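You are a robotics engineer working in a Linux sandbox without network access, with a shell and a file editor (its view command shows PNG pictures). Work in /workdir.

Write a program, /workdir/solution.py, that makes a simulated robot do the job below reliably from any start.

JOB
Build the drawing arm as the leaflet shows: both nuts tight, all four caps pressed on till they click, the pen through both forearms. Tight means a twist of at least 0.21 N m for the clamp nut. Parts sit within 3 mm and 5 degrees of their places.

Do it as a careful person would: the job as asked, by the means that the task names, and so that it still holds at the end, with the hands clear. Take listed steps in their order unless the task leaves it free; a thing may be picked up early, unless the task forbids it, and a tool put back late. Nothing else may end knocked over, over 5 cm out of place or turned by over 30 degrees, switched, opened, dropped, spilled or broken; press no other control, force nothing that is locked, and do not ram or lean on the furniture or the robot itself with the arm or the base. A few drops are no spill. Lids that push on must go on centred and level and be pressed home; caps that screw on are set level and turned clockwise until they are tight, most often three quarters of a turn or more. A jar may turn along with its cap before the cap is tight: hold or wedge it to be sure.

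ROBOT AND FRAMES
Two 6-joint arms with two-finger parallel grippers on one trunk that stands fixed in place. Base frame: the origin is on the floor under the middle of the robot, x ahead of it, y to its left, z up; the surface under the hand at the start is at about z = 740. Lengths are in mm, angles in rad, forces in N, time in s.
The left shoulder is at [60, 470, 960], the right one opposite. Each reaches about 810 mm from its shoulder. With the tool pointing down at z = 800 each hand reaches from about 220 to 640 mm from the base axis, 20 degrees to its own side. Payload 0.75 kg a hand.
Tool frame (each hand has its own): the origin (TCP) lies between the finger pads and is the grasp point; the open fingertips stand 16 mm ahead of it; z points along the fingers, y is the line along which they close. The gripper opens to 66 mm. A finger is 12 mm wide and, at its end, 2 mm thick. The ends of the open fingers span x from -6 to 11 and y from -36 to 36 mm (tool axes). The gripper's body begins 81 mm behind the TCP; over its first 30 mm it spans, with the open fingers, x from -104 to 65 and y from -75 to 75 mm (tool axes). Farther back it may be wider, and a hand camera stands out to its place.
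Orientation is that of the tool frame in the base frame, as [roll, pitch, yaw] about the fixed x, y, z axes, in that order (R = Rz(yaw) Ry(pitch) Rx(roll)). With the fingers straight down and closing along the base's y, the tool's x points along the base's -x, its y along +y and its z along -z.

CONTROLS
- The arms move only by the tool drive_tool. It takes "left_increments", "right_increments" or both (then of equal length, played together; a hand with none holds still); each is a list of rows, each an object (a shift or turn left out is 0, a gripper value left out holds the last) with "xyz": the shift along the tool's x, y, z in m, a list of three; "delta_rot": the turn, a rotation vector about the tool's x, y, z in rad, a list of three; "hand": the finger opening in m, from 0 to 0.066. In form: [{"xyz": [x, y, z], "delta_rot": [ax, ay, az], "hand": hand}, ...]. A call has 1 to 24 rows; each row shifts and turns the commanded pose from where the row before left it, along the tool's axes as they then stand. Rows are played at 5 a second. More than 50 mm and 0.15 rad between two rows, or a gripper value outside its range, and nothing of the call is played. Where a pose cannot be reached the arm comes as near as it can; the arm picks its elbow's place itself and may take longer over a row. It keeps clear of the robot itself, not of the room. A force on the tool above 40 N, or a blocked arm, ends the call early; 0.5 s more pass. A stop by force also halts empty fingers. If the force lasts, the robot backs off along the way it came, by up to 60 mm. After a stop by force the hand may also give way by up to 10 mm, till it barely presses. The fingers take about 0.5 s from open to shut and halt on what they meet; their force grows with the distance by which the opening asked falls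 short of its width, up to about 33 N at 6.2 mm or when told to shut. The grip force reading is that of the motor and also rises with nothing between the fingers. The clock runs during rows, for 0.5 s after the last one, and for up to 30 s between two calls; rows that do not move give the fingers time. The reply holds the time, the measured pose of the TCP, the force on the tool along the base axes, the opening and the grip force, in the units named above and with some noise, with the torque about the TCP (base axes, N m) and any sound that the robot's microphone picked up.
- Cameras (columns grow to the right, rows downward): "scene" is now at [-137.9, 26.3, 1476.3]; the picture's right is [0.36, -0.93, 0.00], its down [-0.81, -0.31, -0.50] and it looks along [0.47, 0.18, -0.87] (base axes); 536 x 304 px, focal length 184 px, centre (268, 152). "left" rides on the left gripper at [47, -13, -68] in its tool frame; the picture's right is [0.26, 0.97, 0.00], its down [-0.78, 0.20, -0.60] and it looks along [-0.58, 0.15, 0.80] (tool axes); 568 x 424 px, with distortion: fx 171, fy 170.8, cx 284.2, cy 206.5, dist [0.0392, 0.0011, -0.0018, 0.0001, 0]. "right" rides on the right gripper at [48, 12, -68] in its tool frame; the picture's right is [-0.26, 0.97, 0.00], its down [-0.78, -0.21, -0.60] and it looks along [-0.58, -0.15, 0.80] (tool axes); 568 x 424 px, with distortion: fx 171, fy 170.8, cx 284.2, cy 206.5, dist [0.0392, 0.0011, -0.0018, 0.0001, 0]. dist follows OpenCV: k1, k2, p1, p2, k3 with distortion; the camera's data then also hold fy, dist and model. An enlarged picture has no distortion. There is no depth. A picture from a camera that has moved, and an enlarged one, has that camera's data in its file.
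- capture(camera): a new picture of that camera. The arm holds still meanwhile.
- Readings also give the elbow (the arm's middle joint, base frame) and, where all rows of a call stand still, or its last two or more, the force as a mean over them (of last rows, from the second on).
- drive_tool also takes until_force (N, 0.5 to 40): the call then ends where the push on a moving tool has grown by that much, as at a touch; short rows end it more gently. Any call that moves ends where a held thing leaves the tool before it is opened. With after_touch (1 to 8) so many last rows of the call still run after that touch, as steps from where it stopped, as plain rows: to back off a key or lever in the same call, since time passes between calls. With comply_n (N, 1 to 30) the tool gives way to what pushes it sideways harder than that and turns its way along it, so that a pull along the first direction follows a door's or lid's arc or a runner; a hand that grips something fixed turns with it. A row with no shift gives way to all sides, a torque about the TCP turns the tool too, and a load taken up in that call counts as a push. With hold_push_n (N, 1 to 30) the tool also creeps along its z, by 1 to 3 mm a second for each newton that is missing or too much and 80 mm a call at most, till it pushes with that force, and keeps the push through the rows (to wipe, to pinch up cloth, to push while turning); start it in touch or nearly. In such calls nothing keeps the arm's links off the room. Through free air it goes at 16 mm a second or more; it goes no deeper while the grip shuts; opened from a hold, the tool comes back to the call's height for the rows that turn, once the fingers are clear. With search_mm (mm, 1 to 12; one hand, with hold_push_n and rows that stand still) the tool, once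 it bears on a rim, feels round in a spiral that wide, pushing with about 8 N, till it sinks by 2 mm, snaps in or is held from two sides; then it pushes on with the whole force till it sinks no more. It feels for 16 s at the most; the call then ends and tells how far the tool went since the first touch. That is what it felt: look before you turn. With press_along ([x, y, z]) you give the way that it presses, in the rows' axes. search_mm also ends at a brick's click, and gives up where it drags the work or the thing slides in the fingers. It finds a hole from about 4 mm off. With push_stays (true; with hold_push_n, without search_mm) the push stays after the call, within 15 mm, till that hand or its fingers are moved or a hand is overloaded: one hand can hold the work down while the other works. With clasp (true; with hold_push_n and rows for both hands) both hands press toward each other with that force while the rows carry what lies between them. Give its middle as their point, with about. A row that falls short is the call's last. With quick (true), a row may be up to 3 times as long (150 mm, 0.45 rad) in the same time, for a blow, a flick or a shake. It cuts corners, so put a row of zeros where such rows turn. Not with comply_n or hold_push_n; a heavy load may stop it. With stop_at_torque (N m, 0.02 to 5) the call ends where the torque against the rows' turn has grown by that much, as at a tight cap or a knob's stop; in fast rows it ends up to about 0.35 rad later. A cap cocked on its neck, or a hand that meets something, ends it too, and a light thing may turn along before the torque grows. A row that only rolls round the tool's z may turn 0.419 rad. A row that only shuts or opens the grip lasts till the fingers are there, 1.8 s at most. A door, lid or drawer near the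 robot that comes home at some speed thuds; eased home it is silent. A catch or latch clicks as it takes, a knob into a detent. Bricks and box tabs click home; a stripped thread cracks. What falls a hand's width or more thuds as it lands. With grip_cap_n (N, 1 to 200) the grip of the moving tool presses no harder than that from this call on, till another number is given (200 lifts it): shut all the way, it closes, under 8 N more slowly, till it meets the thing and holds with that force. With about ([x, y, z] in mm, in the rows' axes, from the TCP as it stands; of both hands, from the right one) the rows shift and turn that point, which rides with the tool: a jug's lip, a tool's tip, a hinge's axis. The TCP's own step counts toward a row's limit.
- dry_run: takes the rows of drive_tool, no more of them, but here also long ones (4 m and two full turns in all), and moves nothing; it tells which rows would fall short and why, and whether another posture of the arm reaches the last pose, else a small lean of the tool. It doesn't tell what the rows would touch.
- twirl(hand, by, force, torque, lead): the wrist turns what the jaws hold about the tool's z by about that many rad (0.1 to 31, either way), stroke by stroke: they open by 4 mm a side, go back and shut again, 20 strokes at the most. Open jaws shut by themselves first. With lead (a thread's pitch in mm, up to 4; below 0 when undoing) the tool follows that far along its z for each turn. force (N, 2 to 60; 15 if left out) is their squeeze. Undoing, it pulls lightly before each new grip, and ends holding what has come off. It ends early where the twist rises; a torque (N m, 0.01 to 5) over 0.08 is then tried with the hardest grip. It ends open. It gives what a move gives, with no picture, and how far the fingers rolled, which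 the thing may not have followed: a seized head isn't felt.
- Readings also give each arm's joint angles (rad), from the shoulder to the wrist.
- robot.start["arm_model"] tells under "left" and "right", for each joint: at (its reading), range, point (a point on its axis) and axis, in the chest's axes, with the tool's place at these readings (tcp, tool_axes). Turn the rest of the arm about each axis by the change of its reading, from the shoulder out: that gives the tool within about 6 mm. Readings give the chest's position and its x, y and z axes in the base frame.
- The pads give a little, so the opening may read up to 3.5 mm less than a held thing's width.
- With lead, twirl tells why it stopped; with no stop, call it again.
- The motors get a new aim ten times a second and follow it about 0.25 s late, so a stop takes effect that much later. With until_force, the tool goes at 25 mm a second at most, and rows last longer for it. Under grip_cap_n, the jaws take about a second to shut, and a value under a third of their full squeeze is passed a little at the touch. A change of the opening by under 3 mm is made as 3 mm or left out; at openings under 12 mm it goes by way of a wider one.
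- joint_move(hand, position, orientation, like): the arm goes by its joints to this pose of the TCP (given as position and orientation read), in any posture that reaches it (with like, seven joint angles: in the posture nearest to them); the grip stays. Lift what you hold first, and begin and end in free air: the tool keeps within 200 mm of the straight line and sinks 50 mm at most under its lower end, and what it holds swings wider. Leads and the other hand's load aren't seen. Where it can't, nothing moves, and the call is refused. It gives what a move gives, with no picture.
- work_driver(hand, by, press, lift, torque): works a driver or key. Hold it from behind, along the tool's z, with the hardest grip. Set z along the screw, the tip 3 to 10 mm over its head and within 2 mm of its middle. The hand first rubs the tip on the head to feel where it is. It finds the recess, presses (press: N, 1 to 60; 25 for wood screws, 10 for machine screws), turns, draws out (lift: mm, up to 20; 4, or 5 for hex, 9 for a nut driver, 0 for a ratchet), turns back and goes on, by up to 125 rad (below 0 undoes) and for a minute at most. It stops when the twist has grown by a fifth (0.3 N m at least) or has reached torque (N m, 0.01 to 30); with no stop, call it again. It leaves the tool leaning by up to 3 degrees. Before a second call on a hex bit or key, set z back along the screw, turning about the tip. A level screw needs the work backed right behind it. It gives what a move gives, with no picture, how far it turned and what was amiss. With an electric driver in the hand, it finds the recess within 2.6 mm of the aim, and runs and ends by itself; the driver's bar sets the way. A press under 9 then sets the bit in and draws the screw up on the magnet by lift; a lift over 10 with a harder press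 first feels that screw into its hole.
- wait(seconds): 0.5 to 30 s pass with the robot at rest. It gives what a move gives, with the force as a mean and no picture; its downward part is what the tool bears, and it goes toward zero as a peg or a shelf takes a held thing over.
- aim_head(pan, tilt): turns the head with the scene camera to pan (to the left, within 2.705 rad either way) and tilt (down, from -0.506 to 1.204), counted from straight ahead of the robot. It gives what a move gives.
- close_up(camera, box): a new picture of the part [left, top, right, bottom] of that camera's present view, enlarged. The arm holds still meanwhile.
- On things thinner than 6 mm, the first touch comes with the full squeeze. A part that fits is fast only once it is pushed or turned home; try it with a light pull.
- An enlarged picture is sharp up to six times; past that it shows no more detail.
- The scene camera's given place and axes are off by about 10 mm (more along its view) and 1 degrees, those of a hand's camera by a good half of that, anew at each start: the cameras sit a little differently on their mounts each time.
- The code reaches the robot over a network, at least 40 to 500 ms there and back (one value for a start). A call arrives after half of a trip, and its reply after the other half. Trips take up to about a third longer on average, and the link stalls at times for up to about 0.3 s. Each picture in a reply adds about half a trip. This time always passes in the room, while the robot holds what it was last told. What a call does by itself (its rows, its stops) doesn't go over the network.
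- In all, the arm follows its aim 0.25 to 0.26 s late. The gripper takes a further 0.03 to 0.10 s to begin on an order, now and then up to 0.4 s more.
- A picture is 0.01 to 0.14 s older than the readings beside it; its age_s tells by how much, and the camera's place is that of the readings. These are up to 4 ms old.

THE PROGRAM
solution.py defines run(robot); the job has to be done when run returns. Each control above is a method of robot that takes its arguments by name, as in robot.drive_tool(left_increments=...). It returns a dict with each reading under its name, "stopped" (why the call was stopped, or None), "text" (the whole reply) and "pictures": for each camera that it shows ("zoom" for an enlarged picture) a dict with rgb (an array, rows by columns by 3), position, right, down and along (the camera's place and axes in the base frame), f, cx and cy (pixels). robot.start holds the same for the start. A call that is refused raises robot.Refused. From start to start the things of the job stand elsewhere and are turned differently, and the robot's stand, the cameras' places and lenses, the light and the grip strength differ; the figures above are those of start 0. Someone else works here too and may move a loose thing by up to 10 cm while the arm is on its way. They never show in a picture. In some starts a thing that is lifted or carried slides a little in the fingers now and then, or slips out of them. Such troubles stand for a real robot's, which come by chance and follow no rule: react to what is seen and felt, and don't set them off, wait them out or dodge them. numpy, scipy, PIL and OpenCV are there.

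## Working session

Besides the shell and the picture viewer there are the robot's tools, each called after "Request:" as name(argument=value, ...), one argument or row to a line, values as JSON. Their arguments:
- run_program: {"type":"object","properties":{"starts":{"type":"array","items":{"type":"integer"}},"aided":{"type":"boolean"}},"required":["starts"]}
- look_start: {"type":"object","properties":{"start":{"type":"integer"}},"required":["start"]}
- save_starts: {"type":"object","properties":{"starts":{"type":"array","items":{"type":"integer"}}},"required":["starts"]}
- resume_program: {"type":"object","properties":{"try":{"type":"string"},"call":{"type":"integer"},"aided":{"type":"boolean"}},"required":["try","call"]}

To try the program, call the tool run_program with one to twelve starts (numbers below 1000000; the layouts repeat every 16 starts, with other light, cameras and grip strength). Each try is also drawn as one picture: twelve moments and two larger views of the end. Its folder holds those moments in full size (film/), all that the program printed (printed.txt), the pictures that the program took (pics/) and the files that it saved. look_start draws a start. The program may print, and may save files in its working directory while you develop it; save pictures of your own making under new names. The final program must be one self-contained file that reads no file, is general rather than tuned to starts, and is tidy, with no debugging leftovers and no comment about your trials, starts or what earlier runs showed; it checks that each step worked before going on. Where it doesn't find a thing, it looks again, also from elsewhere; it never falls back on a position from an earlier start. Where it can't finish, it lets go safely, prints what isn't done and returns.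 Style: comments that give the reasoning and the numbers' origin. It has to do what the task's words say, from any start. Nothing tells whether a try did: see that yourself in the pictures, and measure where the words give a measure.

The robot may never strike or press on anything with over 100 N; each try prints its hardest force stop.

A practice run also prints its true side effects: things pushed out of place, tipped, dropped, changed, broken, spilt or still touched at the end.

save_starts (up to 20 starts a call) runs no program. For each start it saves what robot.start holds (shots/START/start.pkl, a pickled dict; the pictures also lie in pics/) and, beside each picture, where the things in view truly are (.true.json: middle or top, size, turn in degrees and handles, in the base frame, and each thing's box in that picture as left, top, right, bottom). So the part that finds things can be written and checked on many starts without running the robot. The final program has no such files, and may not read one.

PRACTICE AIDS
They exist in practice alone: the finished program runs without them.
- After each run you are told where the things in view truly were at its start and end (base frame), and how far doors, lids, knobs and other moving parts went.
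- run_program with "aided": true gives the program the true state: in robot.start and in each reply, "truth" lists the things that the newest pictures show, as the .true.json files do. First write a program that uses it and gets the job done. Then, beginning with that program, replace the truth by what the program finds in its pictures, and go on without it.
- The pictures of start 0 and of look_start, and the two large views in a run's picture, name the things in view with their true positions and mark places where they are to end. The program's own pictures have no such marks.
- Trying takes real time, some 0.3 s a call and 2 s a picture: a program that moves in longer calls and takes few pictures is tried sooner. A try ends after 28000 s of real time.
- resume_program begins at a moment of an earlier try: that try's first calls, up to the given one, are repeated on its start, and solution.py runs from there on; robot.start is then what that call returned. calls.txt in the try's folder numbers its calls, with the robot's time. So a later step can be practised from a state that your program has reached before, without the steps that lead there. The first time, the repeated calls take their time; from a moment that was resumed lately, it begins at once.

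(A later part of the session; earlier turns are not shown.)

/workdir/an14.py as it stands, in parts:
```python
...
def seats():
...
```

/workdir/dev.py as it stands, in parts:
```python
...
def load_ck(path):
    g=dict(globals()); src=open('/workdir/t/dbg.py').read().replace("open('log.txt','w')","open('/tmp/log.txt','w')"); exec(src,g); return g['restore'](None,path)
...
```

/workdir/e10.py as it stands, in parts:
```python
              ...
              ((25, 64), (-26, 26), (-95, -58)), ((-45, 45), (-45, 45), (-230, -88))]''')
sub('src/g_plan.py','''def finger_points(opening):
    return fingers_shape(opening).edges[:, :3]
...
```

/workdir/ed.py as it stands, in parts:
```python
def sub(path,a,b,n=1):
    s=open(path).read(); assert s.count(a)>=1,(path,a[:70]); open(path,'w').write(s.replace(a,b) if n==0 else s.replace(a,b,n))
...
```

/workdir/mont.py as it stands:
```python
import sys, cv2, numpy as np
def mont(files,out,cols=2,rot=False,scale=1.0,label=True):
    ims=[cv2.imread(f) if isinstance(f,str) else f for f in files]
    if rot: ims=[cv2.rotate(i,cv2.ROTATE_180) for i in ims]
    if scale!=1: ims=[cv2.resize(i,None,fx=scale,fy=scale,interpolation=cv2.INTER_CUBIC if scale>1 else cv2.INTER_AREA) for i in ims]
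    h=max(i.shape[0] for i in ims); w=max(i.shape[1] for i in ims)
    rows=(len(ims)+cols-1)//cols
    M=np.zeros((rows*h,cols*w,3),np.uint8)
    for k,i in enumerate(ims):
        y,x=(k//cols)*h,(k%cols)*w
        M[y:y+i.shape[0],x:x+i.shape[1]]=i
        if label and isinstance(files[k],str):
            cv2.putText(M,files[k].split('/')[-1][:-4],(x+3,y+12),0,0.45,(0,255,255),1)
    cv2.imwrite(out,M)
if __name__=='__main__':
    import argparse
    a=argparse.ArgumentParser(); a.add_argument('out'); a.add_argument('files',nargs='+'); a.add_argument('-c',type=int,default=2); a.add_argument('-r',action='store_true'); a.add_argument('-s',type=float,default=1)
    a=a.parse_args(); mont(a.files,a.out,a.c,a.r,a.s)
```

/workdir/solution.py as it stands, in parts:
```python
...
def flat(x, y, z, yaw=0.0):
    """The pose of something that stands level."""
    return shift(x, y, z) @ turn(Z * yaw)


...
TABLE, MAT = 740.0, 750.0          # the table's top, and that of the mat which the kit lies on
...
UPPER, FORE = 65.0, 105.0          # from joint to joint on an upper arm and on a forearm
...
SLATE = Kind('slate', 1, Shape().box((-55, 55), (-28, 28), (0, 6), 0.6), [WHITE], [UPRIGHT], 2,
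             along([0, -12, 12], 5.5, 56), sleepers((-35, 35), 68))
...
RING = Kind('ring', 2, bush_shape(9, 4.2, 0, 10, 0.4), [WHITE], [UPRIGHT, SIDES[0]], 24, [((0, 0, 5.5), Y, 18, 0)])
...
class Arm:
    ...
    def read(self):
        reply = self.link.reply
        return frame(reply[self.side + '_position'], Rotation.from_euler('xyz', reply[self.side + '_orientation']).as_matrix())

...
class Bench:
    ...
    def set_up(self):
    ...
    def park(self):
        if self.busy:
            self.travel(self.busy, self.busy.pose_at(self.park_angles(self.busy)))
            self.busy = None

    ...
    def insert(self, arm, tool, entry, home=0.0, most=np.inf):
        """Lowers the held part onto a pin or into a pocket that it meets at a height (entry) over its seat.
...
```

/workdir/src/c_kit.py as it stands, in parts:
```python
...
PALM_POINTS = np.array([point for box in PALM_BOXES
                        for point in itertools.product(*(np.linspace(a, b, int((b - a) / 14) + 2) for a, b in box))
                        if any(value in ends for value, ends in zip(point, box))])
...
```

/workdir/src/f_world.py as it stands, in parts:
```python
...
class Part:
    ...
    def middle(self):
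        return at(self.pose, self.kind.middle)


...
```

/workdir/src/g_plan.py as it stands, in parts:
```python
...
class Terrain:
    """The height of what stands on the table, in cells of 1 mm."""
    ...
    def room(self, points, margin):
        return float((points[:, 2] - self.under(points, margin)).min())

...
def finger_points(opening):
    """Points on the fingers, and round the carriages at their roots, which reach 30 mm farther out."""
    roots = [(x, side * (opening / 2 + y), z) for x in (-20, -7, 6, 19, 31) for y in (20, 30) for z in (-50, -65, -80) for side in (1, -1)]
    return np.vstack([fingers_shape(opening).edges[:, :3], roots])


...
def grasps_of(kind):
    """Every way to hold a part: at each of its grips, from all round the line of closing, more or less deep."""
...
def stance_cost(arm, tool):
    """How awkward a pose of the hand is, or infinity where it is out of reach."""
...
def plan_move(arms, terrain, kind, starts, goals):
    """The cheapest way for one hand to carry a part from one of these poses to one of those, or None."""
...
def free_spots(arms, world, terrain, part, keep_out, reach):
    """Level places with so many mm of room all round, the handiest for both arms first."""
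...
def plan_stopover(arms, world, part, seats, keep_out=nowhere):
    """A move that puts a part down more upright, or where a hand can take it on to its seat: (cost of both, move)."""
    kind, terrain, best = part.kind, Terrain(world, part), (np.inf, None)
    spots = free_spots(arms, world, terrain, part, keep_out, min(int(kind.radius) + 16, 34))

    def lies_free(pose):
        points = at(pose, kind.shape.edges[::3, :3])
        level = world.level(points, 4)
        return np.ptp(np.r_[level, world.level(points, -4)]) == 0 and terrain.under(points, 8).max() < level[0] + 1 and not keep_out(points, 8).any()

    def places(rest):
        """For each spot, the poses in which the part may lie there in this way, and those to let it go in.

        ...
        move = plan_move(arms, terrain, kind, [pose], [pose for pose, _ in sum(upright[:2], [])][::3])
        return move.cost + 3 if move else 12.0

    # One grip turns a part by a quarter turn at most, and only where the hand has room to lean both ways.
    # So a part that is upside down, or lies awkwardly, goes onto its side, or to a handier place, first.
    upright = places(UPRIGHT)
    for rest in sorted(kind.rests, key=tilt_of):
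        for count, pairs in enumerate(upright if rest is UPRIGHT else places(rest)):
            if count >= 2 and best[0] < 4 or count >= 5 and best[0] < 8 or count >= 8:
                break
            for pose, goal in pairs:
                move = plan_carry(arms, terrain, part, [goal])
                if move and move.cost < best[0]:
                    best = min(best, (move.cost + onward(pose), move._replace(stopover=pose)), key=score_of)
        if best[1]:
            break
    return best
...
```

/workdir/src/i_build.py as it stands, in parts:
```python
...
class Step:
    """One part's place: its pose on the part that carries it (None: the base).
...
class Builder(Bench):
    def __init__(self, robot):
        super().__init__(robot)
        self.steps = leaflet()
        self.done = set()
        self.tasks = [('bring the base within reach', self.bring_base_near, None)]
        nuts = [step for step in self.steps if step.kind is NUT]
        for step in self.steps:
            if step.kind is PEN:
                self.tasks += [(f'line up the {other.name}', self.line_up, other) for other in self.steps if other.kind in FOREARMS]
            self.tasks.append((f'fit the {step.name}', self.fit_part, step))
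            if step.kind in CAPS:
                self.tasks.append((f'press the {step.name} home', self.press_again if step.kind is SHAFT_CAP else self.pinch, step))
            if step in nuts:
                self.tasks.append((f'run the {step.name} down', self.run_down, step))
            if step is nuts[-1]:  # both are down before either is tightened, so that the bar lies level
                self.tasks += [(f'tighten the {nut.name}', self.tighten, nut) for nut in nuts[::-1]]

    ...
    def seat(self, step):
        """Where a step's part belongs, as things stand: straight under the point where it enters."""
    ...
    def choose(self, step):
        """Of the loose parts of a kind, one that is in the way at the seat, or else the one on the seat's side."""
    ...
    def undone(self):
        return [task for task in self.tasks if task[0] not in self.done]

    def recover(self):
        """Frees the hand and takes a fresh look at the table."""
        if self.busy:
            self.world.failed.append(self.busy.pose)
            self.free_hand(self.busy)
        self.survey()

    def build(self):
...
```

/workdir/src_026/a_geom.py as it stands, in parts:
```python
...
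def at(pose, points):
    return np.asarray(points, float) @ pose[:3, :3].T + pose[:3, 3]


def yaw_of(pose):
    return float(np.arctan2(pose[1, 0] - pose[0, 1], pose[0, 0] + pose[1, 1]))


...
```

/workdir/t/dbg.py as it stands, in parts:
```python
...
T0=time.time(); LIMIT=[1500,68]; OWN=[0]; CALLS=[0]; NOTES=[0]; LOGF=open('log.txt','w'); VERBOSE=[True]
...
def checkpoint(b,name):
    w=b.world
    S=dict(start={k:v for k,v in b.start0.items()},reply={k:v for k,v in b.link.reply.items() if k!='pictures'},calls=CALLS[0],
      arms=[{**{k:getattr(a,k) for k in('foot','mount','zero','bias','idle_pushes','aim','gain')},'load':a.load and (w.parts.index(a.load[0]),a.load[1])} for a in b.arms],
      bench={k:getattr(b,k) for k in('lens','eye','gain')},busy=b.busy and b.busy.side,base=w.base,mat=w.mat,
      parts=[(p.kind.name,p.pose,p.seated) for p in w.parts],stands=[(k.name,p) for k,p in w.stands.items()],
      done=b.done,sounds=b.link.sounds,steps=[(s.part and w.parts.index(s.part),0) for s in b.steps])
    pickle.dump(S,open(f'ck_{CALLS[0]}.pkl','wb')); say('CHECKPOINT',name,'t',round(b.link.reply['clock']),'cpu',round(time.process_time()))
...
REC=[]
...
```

```bash
cd /workdir && cat > an47.py <<'EOF'
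from dev import *
import time
b=load_ck('/workdir/runs/026_start44/ck_546.pkl'); w=b.world
step=b.steps[7]; part=b.choose(step); print(part.middle, np.degrees(yaw_of(part.pose)), w.base[:3,3])
T=Terrain(w,part); seats=[b.seat(step)]
print(seats[0][:3,3])
for arm in b.arms:
    m=plan_move([arm],T,part.kind,seats,seats); print(arm.side, m and (m.cost,m.grasp.middle,m.put.cost))
    m=plan_move([arm],T,part.kind,[part.pose],[part.pose]); print(arm.side, m and (m.cost,m.grasp.middle,m.put.cost))
print(np.array(free_spots(b.arms,w,T,part,nowhere,34)))
t=time.time(); c,m=plan_stopover(b.arms,w,part,seats); print(time.time()-t,c,m and (m.cost,m.stopover[:3,3],m.grasp.middle))
EOF
timeout 100 python3 an47.py; grep -A3 "TASK fit the right upper" runs/026_start44/log.txt | head; grep " move " runs/026_start44/log.txt
```

```text
[439.74 246.49 767.74] -89.87444717686047 [397.6  -16.98 749.89]
[441.52 -45.68 798.18]
left (np.float64(5.286708008895559), array([65.,  0., 25.]), np.float64(0.39335400444777957))
left (np.float64(0.03488035963130104), array([0., 0., 7.]), np.float64(0.01744017981565052))
right (np.float64(1.8383131294628032), array([18. ,  0. ,  5.5]), np.float64(0.4566565647314016))
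right None
[[ 385.  -15.  760.]
 [ 400.  120.  750.]
 [ 400.  180.  750.]
 [ 550.    0.  750.]
 [ 280.  225.  750.]
 [ 550.   60.  750.]
 [ 445.  210.  750.]
 [ 520.  120.  750.]
 [ 385.  240.  750.]
 [ 280. -165.  750.]
 [ 310.  270.  750.]
 [ 340. -165.  750.]]
4.563037872314453 2.453969394865818 (np.float64(0.6673780273517467), array([385. , -47.5, 760. ]), array([ 0. ,  0. , 10.5]))
546 TASK fit the right upper arm
549 inspect upper arm 0.83 [-0.2 -1.6 0.5 -0.7 0.3 -0.4]
551 settled 1 [-0.5 0.5 -2.2] push -1.14 bias [-2.2 7.8 1.8 2.2 0.1 1.3]
555 grip 17.40 miss [0.8 -1.3 0.1 0.0 0.3 -0.1] [0.1 0.2 -0.1 0.0 -0.1 -0.0]
149 move left False 1.13 lean 48.54 [0.0 0.0 20.0] 56 56
165 move left True 0.61 lean 25.00 [0.0 0.0 20.0] 36 36
193 move right True 0.24 lean 20.00 [0.0 0.0 20.0] 36 36
222 move left True 0.30 lean 10.00 [0.0 0.0 5.5] 66 66
246 move right True 0.50 lean 25.00 [0.0 0.0 5.5] 34 34
277 move left True 1.80 lean 10.00 [0.0 0.0 7.5] 44 44
380 move right True 0.93 lean 5.00 [0.0 0.0 7.5] 44 44
512 move left True 1.17 lean -10.00 [18.0 0.0 5.5] 34 34
556 move left False 0.66 lean 15.00 [0.0 0.0 10.5] 34 34
576 move right True 1.54 lean -5.00 [18.0 0.0 5.5] 34 29
611 move left True 0.38 lean 15.00 [0.0 0.0 6.5] 34 34
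646 move left True 2.16 lean -25.00 [0.0 0.0 6.5] 34 34
679 move right True 0.72 lean 3.11 [0.0 0.0 5.5] 34 34
714 move left True 0.45 lean 0.44 [22.0 0.0 6.0] 30 30
744 move right True 1.09 lean 24.23 [0.0 0.0 5.5] 34 34
773 move right True 0.46 lean 0.11 [22.0 0.0 6.0] 30 30
801 move right True 1.10 lean 23.59 [0.0 0.0 6.5] 31 31
854 move right True 0.90 lean 2.87 [0.0 0.0 6.5] 31 31
895 move right True 0.01 lean 5.00 [0.0 0.0 88.0] 27 27
```

```bash
cd /workdir && cat > an47.py <<'EOF'
from dev import *
import time
b=load_ck('/workdir/runs/026_start44/ck_502.pkl'); w=b.world
s=b.steps[6]; p=b.choose(s); p.pose=b.seat(s); p.seated=True; s.part=p
step=b.steps[7]; part=b.choose(step); print(part.middle, np.degrees(yaw_of(part.pose)), w.base[:3,3])
T=Terrain(w,part); seats=[b.seat(step)]
print(seats[0][:3,3])
for arm in b.arms:
    m=plan_move([arm],T,part.kind,seats,seats); print(arm.side, m and (m.cost,m.grasp.middle,m.put.cost))
    m=plan_move([arm],T,part.kind,[part.pose],[part.pose]); print(arm.side, m and (m.cost,m.grasp.middle,m.put.cost))
t=time.time(); c,m=plan_stopover(b.arms,w,part,seats); print(time.time()-t,c,m and (m.cost,m.stopover[:3,3],m.grasp.middle))
arm=b.arms[1]
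for g in grasps_of(part.kind):
    tool=seats[0]@g.tool
    c=stance_cost(arm,tool)
    if c<np.inf and g.middle[0] in(0,18) and g.cost<1.3 and np.degrees(np.arccos(-tool[2,2]))<21: print(g.middle,round(g.cost,2),round(c,2),np.degrees(np.arcsin(tool[2,0])).round(),round(T.room(at(tool,PALM_POINTS),7),1),round(T.room(at(tool,finger_points(18)),1),1),round(T.room(at(tool,finger_points(25)),2),1))
EOF
timeout 100 python3 an47.py | head -70
```

```text
[439.74 246.49 767.74] -89.87444717686047 [398.55 -19.6  750.66]
[441.77 -48.79 799.18]
left (np.float64(5.3408899529283715), array([65.,  0., 25.]), np.float64(0.42044497646418566))
left (np.float64(0.03488035963130104), array([0., 0., 7.]), np.float64(0.01744017981565052))
right (np.float64(1.840951589360953), array([18. ,  0. ,  5.5]), np.float64(0.45797579468047644))
right None
14.303662776947021 5.135146542603721 (np.float64(0.022792591673909214), array([383.75, 208.15, 750.  ]), array([0., 0., 7.]))
[0. 0. 7.] 0.0 0.87 0.0 78.0 1.2 -5.4
[0. 0. 7.] 0.19 0.88 0.0 79.6 2.8 -3.8
[0. 0. 7.] 0.38 0.89 0.0 81.2 4.4 -2.2
[0. 0. 7.] 0.0 0.28 -5.0 78.4 3.7 -5.0
[0. 0. 7.] 0.19 0.28 -5.0 80.0 5.3 -3.4
[0. 0. 7.] 0.38 0.28 -5.0 81.6 6.9 -1.8
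[0. 0. 7.] 0.0 0.1 -10.0 77.4 4.1 -4.9
[0. 0. 7.] 0.19 0.1 -10.0 79.0 5.6 -3.0
[0. 0. 7.] 0.38 0.1 -10.0 80.6 7.2 -1.5
[0. 0. 7.] 0.0 0.14 -15.0 78.9 3.7 -4.7
[0. 0. 7.] 0.19 0.14 -15.0 80.4 5.3 -2.6
[0. 0. 7.] 0.38 0.14 -15.0 82.0 6.8 -1.1
[0. 0. 7.] 0.0 0.31 -20.0 77.3 3.4 -4.4
[0. 0. 7.] 0.19 0.31 -20.0 78.8 4.9 -2.9
[0. 0. 7.] 0.38 0.31 -20.0 80.3 6.4 -0.7
[0. 0. 7.] 0.0 4.98 5.0 59.0 0.7 -5.8
[0. 0. 7.] 0.19 5.11 5.0 60.6 2.3 -4.2
[0. 0. 7.] 0.38 5.24 5.0 62.2 3.9 -2.6
[18.   0.   5.5] 0.92 0.27 0.0 76.5 25.9 11.2
[18.   0.   5.5] 1.12 0.27 0.0 78.1 27.5 12.8
[18.   0.   5.5] 0.92 0.06 -5.0 78.2 31.3 13.9
[18.   0.   5.5] 1.12 0.06 -5.0 79.8 34.6 15.5
[18.   0.   5.5] 0.92 0.07 -10.0 80.3 29.8 18.4
[18.   0.   5.5] 1.12 0.07 -10.0 81.8 37.2 20.0
[18.   0.   5.5] 0.92 0.16 -15.0 80.9 30.3 37.9
[18.   0.   5.5] 1.12 0.16 -15.0 82.5 39.8 39.8
[18.   0.   5.5] 0.92 0.37 -20.0 85.1 30.8 38.0
[18.   0.   5.5] 1.12 0.37 -20.0 86.6 39.5 39.5
[18.   0.   5.5] 0.92 4.95 10.0 66.5 16.5 1.8
[18.   0.   5.5] 1.12 5.13 10.0 68.1 18.1 3.3
[18.   0.   5.5] 0.92 0.89 5.0 73.4 19.2 4.6
[18.   0.   5.5] 1.12 0.9 5.0 75.0 20.8 6.2
[ 0.   0.  10.5] 0.15 0.89 0.0 81.5 4.7 -1.9
[ 0.   0.  10.5] 0.34 0.9 0.0 83.1 6.3 -0.3
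[ 0.   0.  10.5] 0.53 0.91 0.0 84.7 7.9 1.3
[ 0.   0.  10.5] 0.15 0.29 -5.0 81.9 7.2 -1.5
[ 0.   0.  10.5] 0.34 0.29 -5.0 83.5 8.8 0.1
[ 0.   0.  10.5] 0.53 0.29 -5.0 85.1 10.4 1.7
[ 0.   0.  10.5] 0.15 0.11 -10.0 80.9 7.6 -1.4
[ 0.   0.  10.5] 0.34 0.11 -10.0 82.5 9.1 0.5
[ 0.   0.  10.5] 0.53 0.11 -10.0 84.1 10.7 2.0
[ 0.   0.  10.5] 0.15 0.14 -15.0 82.4 7.2 -1.2
[ 0.   0.  10.5] 0.34 0.14 -15.0 83.9 8.8 0.9
[ 0.   0.  10.5] 0.53 0.14 -15.0 85.5 10.3 2.4
[ 0.   0.  10.5] 0.15 0.31 -20.0 80.8 6.9 -0.9
[ 0.   0.  10.5] 0.34 0.3 -20.0 82.3 8.4 0.6
[ 0.   0.  10.5] 0.53 0.3 -20.0 83.8 9.9 2.8
[ 0.   0.  10.5] 0.15 5.13 5.0 62.5 4.2 -2.3
[ 0.   0.  10.5] 0.34 5.26 5.0 64.1 5.8 -0.7
```

```bash
cd /workdir && python3 - <<'EOF'
from ed import *
sub('src/g_plan.py','''    spots = free_spots(arms, world, terrain, part, keep_out, min(int(kind.radius) + 16, 34))
''','''    # The slate lies handy for both arms, but a white ring would not show on it.
    spots = [[*other.middle[:2], MAT + 16] for other in world.parts if other.seated and other.kind is SLATE and kind is not RING]
    spots += free_spots(arms, world, terrain, part, keep_out, min(int(kind.radius) + 16, 34))
''')
sub('src/g_plan.py','if count >= 2 and best[0] < 4 or count >= 5 and best[0] < 8 or count >= 8:','if count >= 2 and best[0] < 3.5 or count >= 5 and (best[0] < 4.5 or not seats) or count >= 9:')
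EOF
sed -i '/^arm=b.arms\[1\]/,$d' an47.py; timeout 100 python3 an47.py | tail -1
cat > t/pinch.py <<'EOF'
_leaflet=leaflet
def leaflet():
    S={s.name:s for s in _leaflet()}; side=SIDE[0]
    upper=S[side+' upper arm']
    rings=[Step('lower ring',RING,upper,flat(UPPER,0,8),28),Step('upper ring',RING,upper,flat(UPPER,0,18),18)]
    return [S[side+' servo'],upper,S[side+' shaft cap']]+rings+[S[side+' elbow cap']]
SIDE=['left']
def run(robot):
    SIDE[0]='left' if int(robot.start['left_position'][0]*10)%2 else 'right'
    _init=Builder.__init__
    b=None
    try:
        b=Builder(robot); b.start0=dict(robot.start); b.set_up(); checkpoint(b,'set up')
        b.build()
        if b.undone(): b.recover()
        b.park()
    except Exception: traceback.print_exc(limit=-3,file=sys.stdout)
    print(SIDE,'next:',[t[0] for t in b.undone()][:1],'calls',CALLS[0],'cpu',round(time.process_time()),'min',round((time.time()-T0)/60),collections.Counter(b.link.sounds).most_common())
    pickle.dump(REC,open('rec.pkl','wb'))
LIMIT[:]=[420,17]
EOF
python3 - <<'EOF'
import sys; sys.path.insert(0,'/workdir')
from ed import *
sub('/workdir/src/i_build.py','if step is nuts[-1]:','if step in nuts[1:]:')
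EOF
python3 build.py t/dbg.py t/pinch.py && python3 -c "
import ast;ast.parse(open('/workdir/solution.py').read())"
```

```text
5.183476209640503 1.5632722569088384 (np.float64(0.051639337062602875), array([322.09,  11.16, 766.  ]), array([0., 0., 7.]))
```

Request:
run_program(
  starts=[32,34,37,39,42,43],
)

```text
start 32: the program ran to its end; ended at 667 s after 226 calls; force stops 0; side effects: da ring1 is still touched; da ring1 does not stay where it was left; picture: runs/028_start32/film.png
truly, at the start (base frame, mm): drawing slate middle [365.0, 300.0, 761.0], turned -90.0 degrees; servo motor middle [291.0, 183.0, 780.0], turned -28.0 degrees; upper arm middle [485.0, 398.0, 768.0], turned -90.0 degrees; spacer ring middle [342.0, -90.0, 755.0], turned 53.0 degrees; footed forearm middle [565.0, 382.0, 775.0], turned -90.0 degrees; servo motor middle [363.0, -142.0, 780.0], turned -24.0 degrees; upper arm middle [430.0, 398.0, 768.0], turned -90.0 degrees; spacer ring middle [273.0, -289.0, 745.0], turned 17.0 degrees; plain forearm middle [495.0, -203.0, 763.0], turned -90.0 degrees; clamp bar middle [575.0, -190.0, 762.0], turned -90.0 degrees; felt pen middle [574.0, -320.0, 802.0], turned -90.0 degrees; shaft cap middle [450.0, 209.0, 756.0], turned -135.0 degrees; elbow cap middle [271.0, -236.0, 747.0], turned 97.0 degrees; clamp nut middle [555.0, 287.0, 757.0], turned 26.0 degrees; shaft cap middle [382.0, 201.0, 756.0], turned 138.0 degrees; elbow cap middle [244.0, -318.0, 747.0], turned 75.0 degrees
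truly, at the end (base frame, mm): drawing slate middle [365.0, 300.0, 761.0], turned -90.0 degrees; servo motor middle [291.0, 183.0, 780.0], turned -28.0 degrees; upper arm middle [485.0, 398.0, 768.0], turned -90.0 degrees; spacer ring middle [453.0, -183.0, 755.0], turned 76.0 degrees; footed forearm middle [565.0, 382.0, 775.0], turned -90.0 degrees; servo motor middle [466.0, -27.0, 790.0], turned -90.0 degrees; upper arm middle [433.0, -51.0, 815.0], turned -135.0 degrees; spacer ring middle [410.0, -74.0, 834.0], turned -160.0 degrees; plain forearm middle [495.0, -203.0, 763.0], turned -90.0 degrees; clamp bar middle [575.0, -190.0, 762.0], turned -90.0 degrees; shaft cap middle [450.0, 209.0, 756.0], turned -135.0 degrees; clamp nut middle [555.0, 287.0, 757.0], turned 26.0 degrees; shaft cap middle [456.0, -27.0, 819.0], turned 24.0 degrees; elbow cap middle [244.0, -318.0, 747.0], turned 75.0 degrees; clamp nut middle [495.0, -320.0, 757.0], turned -90.0 degrees; plotter base middle [414.0, 2.0, 784.0], turned -90.0 degrees
Traceback (most recent call last):
  File "solution.py", line 806, in play
    self.send(rows, last, **options)
    ~~~~~~~~~^^^^^^^^^^^^^^^^^^^^^^^
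  File "solution.py", line 810, in send
    reply = self.link.call('drive_tool', **{self.side + '_increments': rows[first:first + 24]}, **options)
  File "solution.py", line 2435, in _counted
    if OWN[0]>LIMIT[0] or time.time()-T0>60*LIMIT[1]: raise SystemError('guard: out of calls or time')
                                                      ^^^^^^^^^^^^^^^^^^^^^^^^^^^^^^^^^^^^^^^^^^^^^^^^
SystemError: guard: out of calls or time
['right'] next: ['fit the lower ring'] calls 227 cpu 183 min 17 [('snap', 1)]

start 34: the program ran to its end; ended at 641 s after 238 calls; force stops 0; side effects: da ring1 is still touched; picture: runs/028_start34/film.png
truly, at the start (base frame, mm): drawing slate middle [365.0, 250.0, 761.0], turned -90.0 degrees; servo motor middle [313.0, 34.0, 780.0], turned 159.0 degrees; upper arm middle [485.0, 347.0, 768.0], turned -90.0 degrees; spacer ring middle [308.0, -133.0, 755.0], turned 150.0 degrees; footed forearm middle [565.0, 331.0, 775.0], turned -90.0 degrees; servo motor middle [439.0, -199.0, 780.0], turned 87.0 degrees; upper arm middle [430.0, 347.0, 768.0], turned -90.0 degrees; spacer ring middle [521.0, -467.0, 745.0], turned 100.0 degrees; plain forearm middle [495.0, -254.0, 763.0], turned -90.0 degrees; clamp bar middle [575.0, -240.0, 762.0], turned -90.0 degrees; felt pen middle [574.0, -370.0, 802.0], turned -90.0 degrees; shaft cap middle [361.0, 168.0, 756.0], turned 156.0 degrees; elbow cap middle [355.0, -300.0, 756.0], turned -90.0 degrees; clamp nut middle [671.0, 304.0, 747.0], turned -83.0 degrees; shaft cap middle [480.0, 183.0, 756.0], turned -20.0 degrees; elbow cap middle [314.0, -451.0, 746.0], turned -10.0 degrees
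truly, at the end (base frame, mm): drawing slate middle [365.0, 250.0, 761.0], turned -90.0 degrees; servo motor middle [406.0, 148.0, 780.0], turned -90.0 degrees; upper arm middle [485.0, 348.0, 768.0], turned -90.0 degrees; spacer ring middle [308.0, -133.0, 755.0], turned 150.0 degrees; footed forearm middle [565.0, 332.0, 775.0], turned -90.0 degrees; servo motor middle [455.0, -36.0, 793.0], turned -90.0 degrees; upper arm middle [418.0, -59.0, 813.0], turned -140.0 degrees; spacer ring middle [405.0, -80.0, 818.0], turned -51.0 degrees; plain forearm middle [495.0, -253.0, 763.0], turned -90.0 degrees; clamp bar middle [575.0, -240.0, 762.0], turned -90.0 degrees; shaft cap middle [442.0, -39.0, 821.0], turned 37.0 degrees; elbow cap middle [355.0, -300.0, 756.0], turned -90.0 degrees; clamp nut middle [671.0, 304.0, 747.0], turned -83.0 degrees; shaft cap middle [480.0, 183.0, 756.0], turned -20.0 degrees; clamp nut middle [456.0, -468.0, 747.0], turned 140.0 degrees; plotter base middle [405.0, -4.0, 784.0], turned -90.0 degrees
Traceback (most recent call last):
  File "solution.py", line 806, in play
    self.send(rows, last, **options)
    ~~~~~~~~~^^^^^^^^^^^^^^^^^^^^^^^
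  File "solution.py", line 810, in send
    reply = self.link.call('drive_tool', **{self.side + '_increments': rows[first:first + 24]}, **options)
  File "solution.py", line 2435, in _counted
    if OWN[0]>LIMIT[0] or time.time()-T0>60*LIMIT[1]: raise SystemError('guard: out of calls or time')
                                                      ^^^^^^^^^^^^^^^^^^^^^^^^^^^^^^^^^^^^^^^^^^^^^^^^
SystemError: guard: out of calls or time
['right'] next: ['fit the lower ring'] calls 239 cpu 205 min 17 [('snap', 1), ('pop', 1)]

start 37: the program ran to its end; ended at 605 s after 211 calls; force stops 0; side effects: none; picture: runs/028_start37/film.png
truly, at the start (base frame, mm): drawing slate middle [365.0, 200.0, 761.0], turned -90.0 degrees; servo motor middle [435.0, 134.0, 780.0], turned 94.0 degrees; upper arm middle [485.0, 297.0, 768.0], turned -90.0 degrees; spacer ring middle [268.0, -17.0, 748.0], turned 100.0 degrees; footed forearm middle [565.0, 281.0, 775.0], turned -90.0 degrees; servo motor middle [424.0, -219.0, 780.0], turned 158.0 degrees; upper arm middle [430.0, 297.0, 768.0], turned -90.0 degrees; spacer ring middle [623.0, -505.0, 745.0], turned -49.0 degrees; plain forearm middle [495.0, -304.0, 763.0], turned -90.0 degrees; clamp bar middle [575.0, -290.0, 762.0], turned -90.0 degrees; felt pen middle [574.0, -420.0, 802.0], turned -90.0 degrees; shaft cap middle [339.0, 87.0, 756.0], turned -58.0 degrees; clamp nut middle [582.0, 189.0, 757.0], turned -174.0 degrees; shaft cap middle [457.0, 224.0, 756.0], turned -134.0 degrees; elbow cap middle [403.0, -534.0, 746.0], turned 145.0 degrees; clamp nut middle [495.0, -420.0, 757.0], turned -90.0 degrees
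truly, at the end (base frame, mm): drawing slate middle [365.0, 200.0, 761.0], turned -90.0 degrees; servo motor middle [456.0, 24.0, 790.0], turned -91.0 degrees; upper arm middle [485.0, 297.0, 768.0], turned -90.0 degrees; spacer ring middle [320.0, -3.0, 765.0], turned -37.0 degrees; footed forearm middle [565.0, 282.0, 775.0], turned -90.0 degrees; servo motor middle [424.0, -219.0, 780.0], turned 158.0 degrees; upper arm middle [423.0, 48.0, 815.0], turned 134.0 degrees; plain forearm middle [495.0, -304.0, 763.0], turned -90.0 degrees; shaft cap middle [442.0, 177.0, 756.0], turned -139.0 degrees; clamp nut middle [582.0, 189.0, 757.0], turned -174.0 degrees; shaft cap middle [445.0, 24.0, 819.0], turned -94.0 degrees; plotter base middle [402.0, -6.0, 784.0], turned -91.0 degrees; plotter lesson board middle [465.0, -50.0, 771.0], turned -90.0 degrees; drawing arm leaflet middle [766.0, -86.0, 873.0], turned -94.0 degrees
Traceback (most recent call last):
  File "solution.py", line 806, in play
    self.send(rows, last, **options)
    ~~~~~~~~~^^^^^^^^^^^^^^^^^^^^^^^
  File "solution.py", line 810, in send
    reply = self.link.call('drive_tool', **{self.side + '_increments': rows[first:first + 24]}, **options)
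  File "solution.py", line 2435, in _counted
    if OWN[0]>LIMIT[0] or time.time()-T0>60*LIMIT[1]: raise SystemError('guard: out of calls or time')
                                                      ^^^^^^^^^^^^^^^^^^^^^^^^^^^^^^^^^^^^^^^^^^^^^^^^
SystemError: guard: out of calls or time
['left'] next: ['fit the lower ring'] calls 212 cpu 296 min 17 [('snap', 1)]

start 39: the program ran to its end; ended at 691 s after 299 calls; force stops 0; side effects: none; picture: runs/028_start39/film.png
truly, at the start (base frame, mm): drawing slate middle [415.0, 250.0, 761.0], turned -90.0 degrees; servo motor middle [456.0, 150.0, 780.0], turned -118.0 degrees; upper arm middle [535.0, 347.0, 768.0], turned -90.0 degrees; spacer ring middle [514.0, -156.0, 755.0], turned -3.0 degrees; footed forearm middle [615.0, 331.0, 775.0], turned -90.0 degrees; servo motor middle [345.0, -142.0, 780.0], turned 44.0 degrees; upper arm middle [480.0, 347.0, 768.0], turned -90.0 degrees; spacer ring middle [564.0, -459.0, 745.0], turned 87.0 degrees; plain forearm middle [545.0, -254.0, 763.0], turned -90.0 degrees; clamp bar middle [625.0, -240.0, 762.0], turned -90.0 degrees; felt pen middle [624.0, -370.0, 802.0], turned -90.0 degrees; shaft cap middle [358.0, 135.0, 756.0], turned -33.0 degrees; elbow cap middle [475.0, -493.0, 746.0], turned 84.0 degrees; clamp nut middle [634.0, 134.0, 757.0], turned -134.0 degrees; shaft cap middle [377.0, -31.0, 756.0], turned -65.0 degrees; elbow cap middle [359.0, -454.0, 746.0], turned -44.0 degrees
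truly, at the end (base frame, mm): drawing slate middle [415.0, 250.0, 761.0], turned -90.0 degrees; servo motor middle [459.0, 32.0, 790.0], turned -90.0 degrees; upper arm middle [535.0, 347.0, 768.0], turned -90.0 degrees; spacer ring middle [404.0, 78.0, 809.0], turned -48.0 degrees; footed forearm middle [615.0, 331.0, 775.0], turned -90.0 degrees; servo motor middle [345.0, -142.0, 780.0], turned 44.0 degrees; upper arm middle [426.0, 55.0, 815.0], turned 135.0 degrees; spacer ring middle [403.0, 78.0, 819.0], turned 86.0 degrees; plain forearm middle [545.0, -254.0, 763.0], turned -90.0 degrees; clamp bar middle [625.0, -240.0, 762.0], turned -90.0 degrees; felt pen middle [624.0, -370.0, 802.0], turned -90.0 degrees; shaft cap middle [449.0, 32.0, 819.0], turned -151.0 degrees; clamp nut middle [634.0, 134.0, 757.0], turned -134.0 degrees; shaft cap middle [401.0, -143.0, 756.0], turned 3.0 degrees; elbow cap middle [359.0, -454.0, 746.0], turned -44.0 degrees; clamp nut middle [545.0, -370.0, 757.0], turned -90.0 degrees
Traceback (most recent call last):
  File "solution.py", line 806, in play
    self.send(rows, last, **options)
    ~~~~~~~~~^^^^^^^^^^^^^^^^^^^^^^^
  File "solution.py", line 810, in send
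    reply = self.link.call('drive_tool', **{self.side + '_increments': rows[first:first + 24]}, **options)
  File "solution.py", line 2435, in _counted
    if OWN[0]>LIMIT[0] or time.time()-T0>60*LIMIT[1]: raise SystemError('guard: out of calls or time')
                                                      ^^^^^^^^^^^^^^^^^^^^^^^^^^^^^^^^^^^^^^^^^^^^^^^^
SystemError: guard: out of calls or time
['left'] next: ['fit the left elbow cap'] calls 300 cpu 104 min 17 [('snap', 1)]

start 42: the program ran to its end; ended at 703 s after 229 calls; force stops 0; side effects: da ring0 is still touched; picture: runs/028_start42/film.png
truly, at the start (base frame, mm): drawing slate middle [415.0, 250.0, 761.0], turned -90.0 degrees; servo motor middle [500.0, 145.0, 780.0], turned 49.0 degrees; upper arm middle [535.0, 347.0, 768.0], turned -90.0 degrees; spacer ring middle [451.0, -151.0, 755.0], turned 162.0 degrees; footed forearm middle [615.0, 331.0, 775.0], turned -90.0 degrees; servo motor middle [362.0, -238.0, 780.0], turned 116.0 degrees; upper arm middle [480.0, 347.0, 768.0], turned -90.0 degrees; spacer ring middle [470.0, -300.0, 755.0], turned -90.0 degrees; plain forearm middle [545.0, -254.0, 763.0], turned -90.0 degrees; clamp bar middle [625.0, -240.0, 762.0], turned -90.0 degrees; felt pen middle [624.0, -370.0, 802.0], turned -90.0 degrees; shaft cap middle [323.0, -33.0, 746.0], turned -16.0 degrees; elbow cap middle [320.0, -393.0, 746.0], turned 166.0 degrees; clamp nut middle [659.0, 205.0, 757.0], turned 92.0 degrees; shaft cap middle [323.0, 205.0, 746.0], turned -164.0 degrees; elbow cap middle [405.0, -350.0, 756.0], turned -90.0 degrees
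truly, at the end (base frame, mm): drawing slate middle [415.0, 250.0, 761.0], turned -90.0 degrees; servo motor middle [500.0, 144.0, 780.0], turned 49.0 degrees; upper arm middle [535.0, 347.0, 768.0], turned -90.0 degrees; spacer ring middle [454.0, -148.0, 772.0], turned 161.0 degrees; footed forearm middle [615.0, 332.0, 775.0], turned -90.0 degrees; servo motor middle [460.0, -30.0, 790.0], turned -89.0 degrees; upper arm middle [427.0, -54.0, 815.0], turned -134.0 degrees; plain forearm middle [545.0, -254.0, 763.0], turned -90.0 degrees; clamp bar middle [625.0, -240.0, 762.0], turned -90.0 degrees; felt pen middle [624.0, -370.0, 802.0], turned -90.0 degrees; shaft cap middle [450.0, -31.0, 819.0], turned -93.0 degrees; elbow cap middle [320.0, -393.0, 746.0], turned 166.0 degrees; clamp nut middle [659.0, 205.0, 757.0], turned 92.0 degrees; shaft cap middle [323.0, 205.0, 746.0], turned -164.0 degrees; elbow cap middle [405.0, -350.0, 756.0], turned -90.0 degrees; clamp nut middle [503.0, -470.0, 747.0], turned -17.0 degrees
Traceback (most recent call last):
  File "solution.py", line 806, in play
    self.send(rows, last, **options)
    ~~~~~~~~~^^^^^^^^^^^^^^^^^^^^^^^
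  File "solution.py", line 810, in send
    reply = self.link.call('drive_tool', **{self.side + '_increments': rows[first:first + 24]}, **options)
  File "solution.py", line 2435, in _counted
    if OWN[0]>LIMIT[0] or time.time()-T0>60*LIMIT[1]: raise SystemError('guard: out of calls or time')
                                                      ^^^^^^^^^^^^^^^^^^^^^^^^^^^^^^^^^^^^^^^^^^^^^^^^
SystemError: guard: out of calls or time
['right'] next: ['fit the upper ring'] calls 230 cpu 179 min 17 [('snap', 1)]

start 43: the program ran to its end; ended at 595 s after 180 calls; force stops 0; side effects: da upper0 is still touched; picture: runs/028_start43/film.png
truly, at the start (base frame, mm): drawing slate middle [365.0, 300.0, 761.0], turned -90.0 degrees; servo motor middle [301.0, -13.0, 780.0], turned -87.0 degrees; upper arm middle [485.0, 397.0, 768.0], turned -90.0 degrees; spacer ring middle [421.0, -159.0, 755.0], turned -76.0 degrees; footed forearm middle [565.0, 381.0, 775.0], turned -90.0 degrees; servo motor middle [457.0, -84.0, 780.0], turned -10.0 degrees; upper arm middle [430.0, 397.0, 768.0], turned -90.0 degrees; spacer ring middle [420.0, -250.0, 755.0], turned -90.0 degrees; plain forearm middle [495.0, -204.0, 763.0], turned -90.0 degrees; clamp bar middle [575.0, -190.0, 762.0], turned -90.0 degrees; felt pen middle [574.0, -320.0, 802.0], turned -90.0 degrees; shaft cap middle [305.0, 155.0, 756.0], turned -114.0 degrees; elbow cap middle [355.0, -250.0, 756.0], turned -90.0 degrees; clamp nut middle [635.0, 320.0, 757.0], turned 170.0 degrees; shaft cap middle [328.0, 62.0, 756.0], turned 132.0 degrees; elbow cap middle [326.0, -408.0, 746.0], turned -160.0 degrees
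truly, at the end (base frame, mm): drawing slate middle [365.0, 300.0, 761.0], turned -90.0 degrees; servo motor middle [414.0, -208.0, 780.0], turned 120.0 degrees; upper arm middle [422.0, 62.0, 831.0], turned 136.0 degrees; spacer ring middle [421.0, -159.0, 755.0], turned -76.0 degrees; footed forearm middle [565.0, 382.0, 775.0], turned -90.0 degrees; servo motor middle [456.0, 38.0, 790.0], turned -89.0 degrees; upper arm middle [430.0, 397.0, 768.0], turned -90.0 degrees; spacer ring middle [420.0, -250.0, 755.0], turned -90.0 degrees; plain forearm middle [495.0, -203.0, 763.0], turned -90.0 degrees; clamp bar middle [575.0, -190.0, 762.0], turned -90.0 degrees; shaft cap middle [305.0, 155.0, 756.0], turned -113.0 degrees; elbow cap middle [355.0, -250.0, 756.0], turned -90.0 degrees; clamp nut middle [635.0, 320.0, 757.0], turned 170.0 degrees; shaft cap middle [385.0, 196.0, 756.0], turned -176.0 degrees; elbow cap middle [326.0, -408.0, 746.0], turned -160.0 degrees; clamp nut middle [463.0, -410.0, 747.0], turned 95.0 degrees
Traceback (most recent call last):
  File "solution.py", line 806, in play
    self.send(rows, last, **options)
    ~~~~~~~~~^^^^^^^^^^^^^^^^^^^^^^^
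  File "solution.py", line 810, in send
    reply = self.link.call('drive_tool', **{self.side + '_increments': rows[first:first + 24]}, **options)
  File "solution.py", line 2435, in _counted
    if OWN[0]>LIMIT[0] or time.time()-T0>60*LIMIT[1]: raise SystemError('guard: out of calls or time')
                                                      ^^^^^^^^^^^^^^^^^^^^^^^^^^^^^^^^^^^^^^^^^^^^^^^^
SystemError: guard: out of calls or time
['left'] next: ['fit the left upper arm'] calls 181 cpu 276 min 17 []
```

```bash
cd /workdir; nproc; for s in 32 34 37 39 42 43; do echo == $s; grep -E "CHECKPOINT|TROUBLE| move " runs/028_start$s/log.txt | cut -c1-90; done
```

```text
2
== 32
62 CHECKPOINT set up t 134 cpu 51
92 CHECKPOINT bring the base within reach t 261 cpu 77
103 move right True 0.94 lean 10.00 [0.0 0.0 20.0] 56 56
117 CHECKPOINT fit the right servo t 325 cpu 83
130 move left False 2.78 lean 25.00 [0.0 0.0 10.5] 34 29
154 move right True 0.87 lean -15.00 [0.0 0.0 7.0] 34 34
174 CHECKPOINT fit the right upper arm t 535 cpu 170
186 move left True 0.74 lean 20.00 [0.0 0.0 6.5] 34 34
202 CHECKPOINT fit the right shaft cap t 602 cpu 176
202 CHECKPOINT press the right shaft cap home t 602 cpu 176
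215 move right True 0.73 lean 12.44 [0.0 0.0 5.5] 34 34
== 34
65 CHECKPOINT set up t 127 cpu 41
93 CHECKPOINT bring the base within reach t 252 cpu 109
106 move right True 0.63 lean 20.00 [0.0 0.0 20.0] 36 36
125 CHECKPOINT fit the right servo t 337 cpu 122
139 move left False 4.05 lean -40.00 [18.0 0.0 5.5] 34 34
160 move right True 0.59 lean -15.00 [0.0 0.0 7.0] 34 34
176 CHECKPOINT fit the right upper arm t 498 cpu 193
189 move left True 0.61 lean 25.00 [0.0 0.0 6.5] 34 34
207 CHECKPOINT fit the right shaft cap t 564 cpu 198
207 CHECKPOINT press the right shaft cap home t 564 cpu 198
219 move right True 0.31 lean 0.40 [0.0 0.0 5.5] 34 34
== 37
57 CHECKPOINT set up t 126 cpu 31
107 CHECKPOINT bring the base within reach t 327 cpu 195
120 move left True 0.96 lean 10.00 [0.0 0.0 20.0] 56 56
135 CHECKPOINT fit the left servo t 393 cpu 210
145 move left True 0.58 lean -15.00 [0.0 0.0 7.0] 34 34
165 CHECKPOINT fit the left upper arm t 452 cpu 215
177 move left True 0.37 lean 20.00 [0.0 0.0 6.5] 34 34
193 CHECKPOINT fit the left shaft cap t 509 cpu 220
193 CHECKPOINT press the left shaft cap home t 509 cpu 220
204 move right False 1.23 lean 43.54 [0.0 0.0 5.5] 34 34
== 39
57 CHECKPOINT set up t 129 cpu 44
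90 CHECKPOINT bring the base within reach t 254 cpu 70
103 move left True 1.06 lean 10.00 [0.0 0.0 20.0] 56 56
129 CHECKPOINT fit the left servo t 347 cpu 80
139 move left True 0.63 lean -15.00 [0.0 0.0 7.0] 34 34
158 CHECKPOINT fit the left upper arm t 409 cpu 85
170 move left True 0.37 lean 20.00 [0.0 0.0 6.5] 34 34
188 CHECKPOINT fit the left shaft cap t 479 cpu 90
188 CHECKPOINT press the left shaft cap home t 479 cpu 90
200 move right True 1.28 lean 28.80 [0.0 0.0 5.5] 34 34
223 CHECKPOINT fit the lower ring t 542 cpu 95
234 move right True 1.14 lean 23.65 [0.0 0.0 5.5] 34 34
297 CHECKPOINT fit the upper ring t 683 cpu 103
== 42
62 CHECKPOINT set up t 152 cpu 36
97 CHECKPOINT bring the base within reach t 299 cpu 66
109 move right True 0.60 lean 20.00 [0.0 0.0 20.0] 36 36
125 CHECKPOINT fit the right servo t 377 cpu 74
139 move left True 6.41 lean 20.00 [65.0 0.0 25.0] 24 24
158 CHECKPOINT fit the right upper arm t 520 cpu 163
172 move right True 0.31 lean 10.00 [0.0 0.0 6.5] 34 34
189 CHECKPOINT fit the right shaft cap t 602 cpu 168
189 CHECKPOINT press the right shaft cap home t 602 cpu 168
201 move right True 0.51 lean -3.04 [0.0 0.0 5.5] 34 34
218 CHECKPOINT fit the lower ring t 670 cpu 175
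229 move right True 0.31 lean -2.69 [0.0 0.0 5.5] 34 34
== 43
57 CHECKPOINT set up t 132 cpu 55
127 CHECKPOINT bring the base within reach t 454 cpu 260
138 move right True 1.08 lean 30.00 [0.0 0.0 20.0] 56 56
154 CHECKPOINT fit the left servo t 524 cpu 272
167 move left True 0.60 lean -15.00 [0.0 0.0 7.0] 34 34
```

```bash
cd /workdir && tail -n 45 runs/028_start34/log.txt | cut -c1-140; echo; tail -n 32 runs/028_start39/log.txt | cut -c1-140
```

```text
176 CHECKPOINT fit the right upper arm t 498 cpu 193
176 TASK fit the right shaft cap
181 inspect shaft cap 0.87 [-1.3 -1.5 0.7 0.0 0.0 -9.3]
184 settled 2 [-0.4 0.4 -1.0] push -0.63 bias [-0.7 5.6 -1.2 2.2 0.6 3.4]
188 grip 16.80 miss [-0.3 0.2 -1.3 0.1 0.5 0.2] [0.1 -0.1 -0.0 -0.0 0.0 0.0]
189 move left True 0.61 lean 25.00 [0.0 0.0 6.5] 34 34
194 load shaft cap 0.88 [1.0 0.2 -0.4 0.0 4.1 0.3] 0.88
194 base 0.92 [-0.5 0.5 -0.4 0.0 -0.3 0.0]
194 carrier 0.97 [-0.0 0.3 -0.4 -0.0 0.0 0.4] 0.05
194 room 0.62 72.04 -1.20
198 settled 3 [-0.4 -0.6 3.9] push 1.97 bias [-0.5 13.1 4.3 1.1 -0.1 -2.3]
199 sunk [1.7 -0.7 8.0] lag 5.46 push 0.25
200 sunk [-0.1 0.1 0.7] lag 0.00 push -1.78
201 press 1 [441.8 -22.9 830.5] 8.13 0
202 press 2 [441.6 -22.3 830.0] 14.70 0
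203 HEARD snap
203 press 3 [441.3 -21.8 829.5] 12.75 1
207 base 0.92 [0.2 -0.1 -0.2 -0.1 -0.1 -0.1]
207 carrier 0.99 [-0.2 -0.2 0.3 0.0 -0.1 0.3] 0.20
207 after 0.90 [-0.2 0.2 0.8] [0.1 1.7]
207 CHECKPOINT fit the right shaft cap t 564 cpu 198
207 TASK press the right shaft cap home
207 CHECKPOINT press the right shaft cap home t 564 cpu 198
207 TASK fit the lower ring
213 inspect ring 0.95 [0.4 0.0 0.1 -0.1 -0.1 0.0]
215 settled 1 [-0.2 -0.2 -1.1] push -0.76 bias [-0.3 7.1 0.2 0.5 3.6 -2.7]
218 grip 16.80 miss [1.2 -0.3 0.8 0.5 0.1 0.3] [0.5 -0.0 -0.1 -0.1 -0.2 -0.0]
219 move right True 0.31 lean 0.40 [0.0 0.0 5.5] 34 34
224 load ring 0.84 [-1.1 0.1 0.4 0.1 -0.1 0.0] 0.84
224 base 0.86 [0.5 -0.4 0.5 0.1 0.0 0.2]
224 carrier 0.79 [0.6 0.5 -0.3 1.6 -1.0 0.2] 0.75
224 room 0.00 71.75 2.00
226 settled 1 [-1.1 -0.2 0.1] push 1.76 bias [-0.7 7.5 -0.2 -1.5 0.8 -3.1]
227 sunk [0.5 0.5 30.9] lag 0.00 push -0.14
228 sunk [0.4 0.2 24.9] lag 0.00 push 1.79
229 sunk [0.4 0.1 22.8] lag 1.11 push 1.87
230 sunk [0.8 0.4 20.8] lag 2.25 push 2.40
231 rubbed [0.2 -1.1 17.5] 2.92
232 sunk [-0.4 -0.9 16.6] lag 2.95 push 3.53
234 rubbed [0.4 -0.3 16.4] 0.68
235 sunk [0.2 -0.5 15.1] lag 2.80 push 2.72
236 HEARD pop
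236 rubbed [0.9 0.5 12.0] 3.28
237 sunk [0.9 0.6 11.8] lag 3.29 push 2.95
238 rubbed [1.8 -1.1 6.1] 2.69

263 sunk [0.8 -0.6 16.6] lag 1.62 push 1.99
264 sunk [0.3 0.3 14.9] lag 2.93 push 3.55
266 rubbed [-0.5 0.5 12.3] 1.99
267 sunk [0.5 1.8 12.4] lag 3.89 push 2.49
269 rubbed [0.4 1.8 12.3] -1.30
270 sunk [0.8 3.3 12.3] lag 4.04 push 0.23
271 sunk [1.8 3.8 10.5] lag 6.18 push 1.56
273 rubbed [1.1 4.8 9.7] 2.58
274 sunk [1.4 5.1 9.5] lag 2.99 push 1.62
276 rubbed [1.4 4.1 7.8] -1.52
277 sunk [2.0 5.0 6.6] lag 2.83 push -0.63
278 sunk [3.0 6.2 5.3] lag 5.56 push 2.68
279 load ring 0.92 [-0.0 0.0 0.1 0.0 -0.0 0.2] 0.92
282 load ring 0.94 [0.2 0.0 -0.3 -0.0 0.0 -0.0] 0.94
282 base 0.92 [-0.1 -0.0 -0.0 -0.0 -0.0 0.0]
282 carrier 0.91 [-0.5 0.4 -1.2 0.8 0.8 -0.6] 0.23
282 room 0.56 66.92 0.38
285 settled 2 [0.0 -0.3 -0.6] push 3.10 bias [0.4 20.5 -9.7 0.7 1.6 -1.1]
286 sunk [0.2 0.4 22.1] lag 0.00 push 2.09
287 sunk [-0.3 -1.2 18.1] lag 0.00 push 1.87
288 sunk [-0.2 -1.0 15.6] lag 0.00 push 1.31
289 sunk [-1.0 0.5 13.7] lag 1.84 push 1.54
290 sunk [0.1 -0.7 8.8] lag 0.00 push 2.01
291 sunk [0.7 -0.4 6.3] lag 0.00 push 2.31
292 sunk [0.7 -0.4 3.7] lag 0.00 push 2.97
293 sunk [0.7 -0.7 1.8] lag 0.00 push 2.18
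294 sunk [0.3 -1.0 -2.0] lag 0.00 push 2.00
297 base 0.88 [-0.1 0.1 0.2 0.0 0.0 -0.0]
297 carrier 0.82 [0.2 0.0 -0.0 0.0 -0.1 0.7] 0.24
297 after 0.97 [1.1 -0.5 0.5] [4.1 3.2]
297 CHECKPOINT fit the upper ring t 683 cpu 103
297 TASK fit the left elbow cap
```

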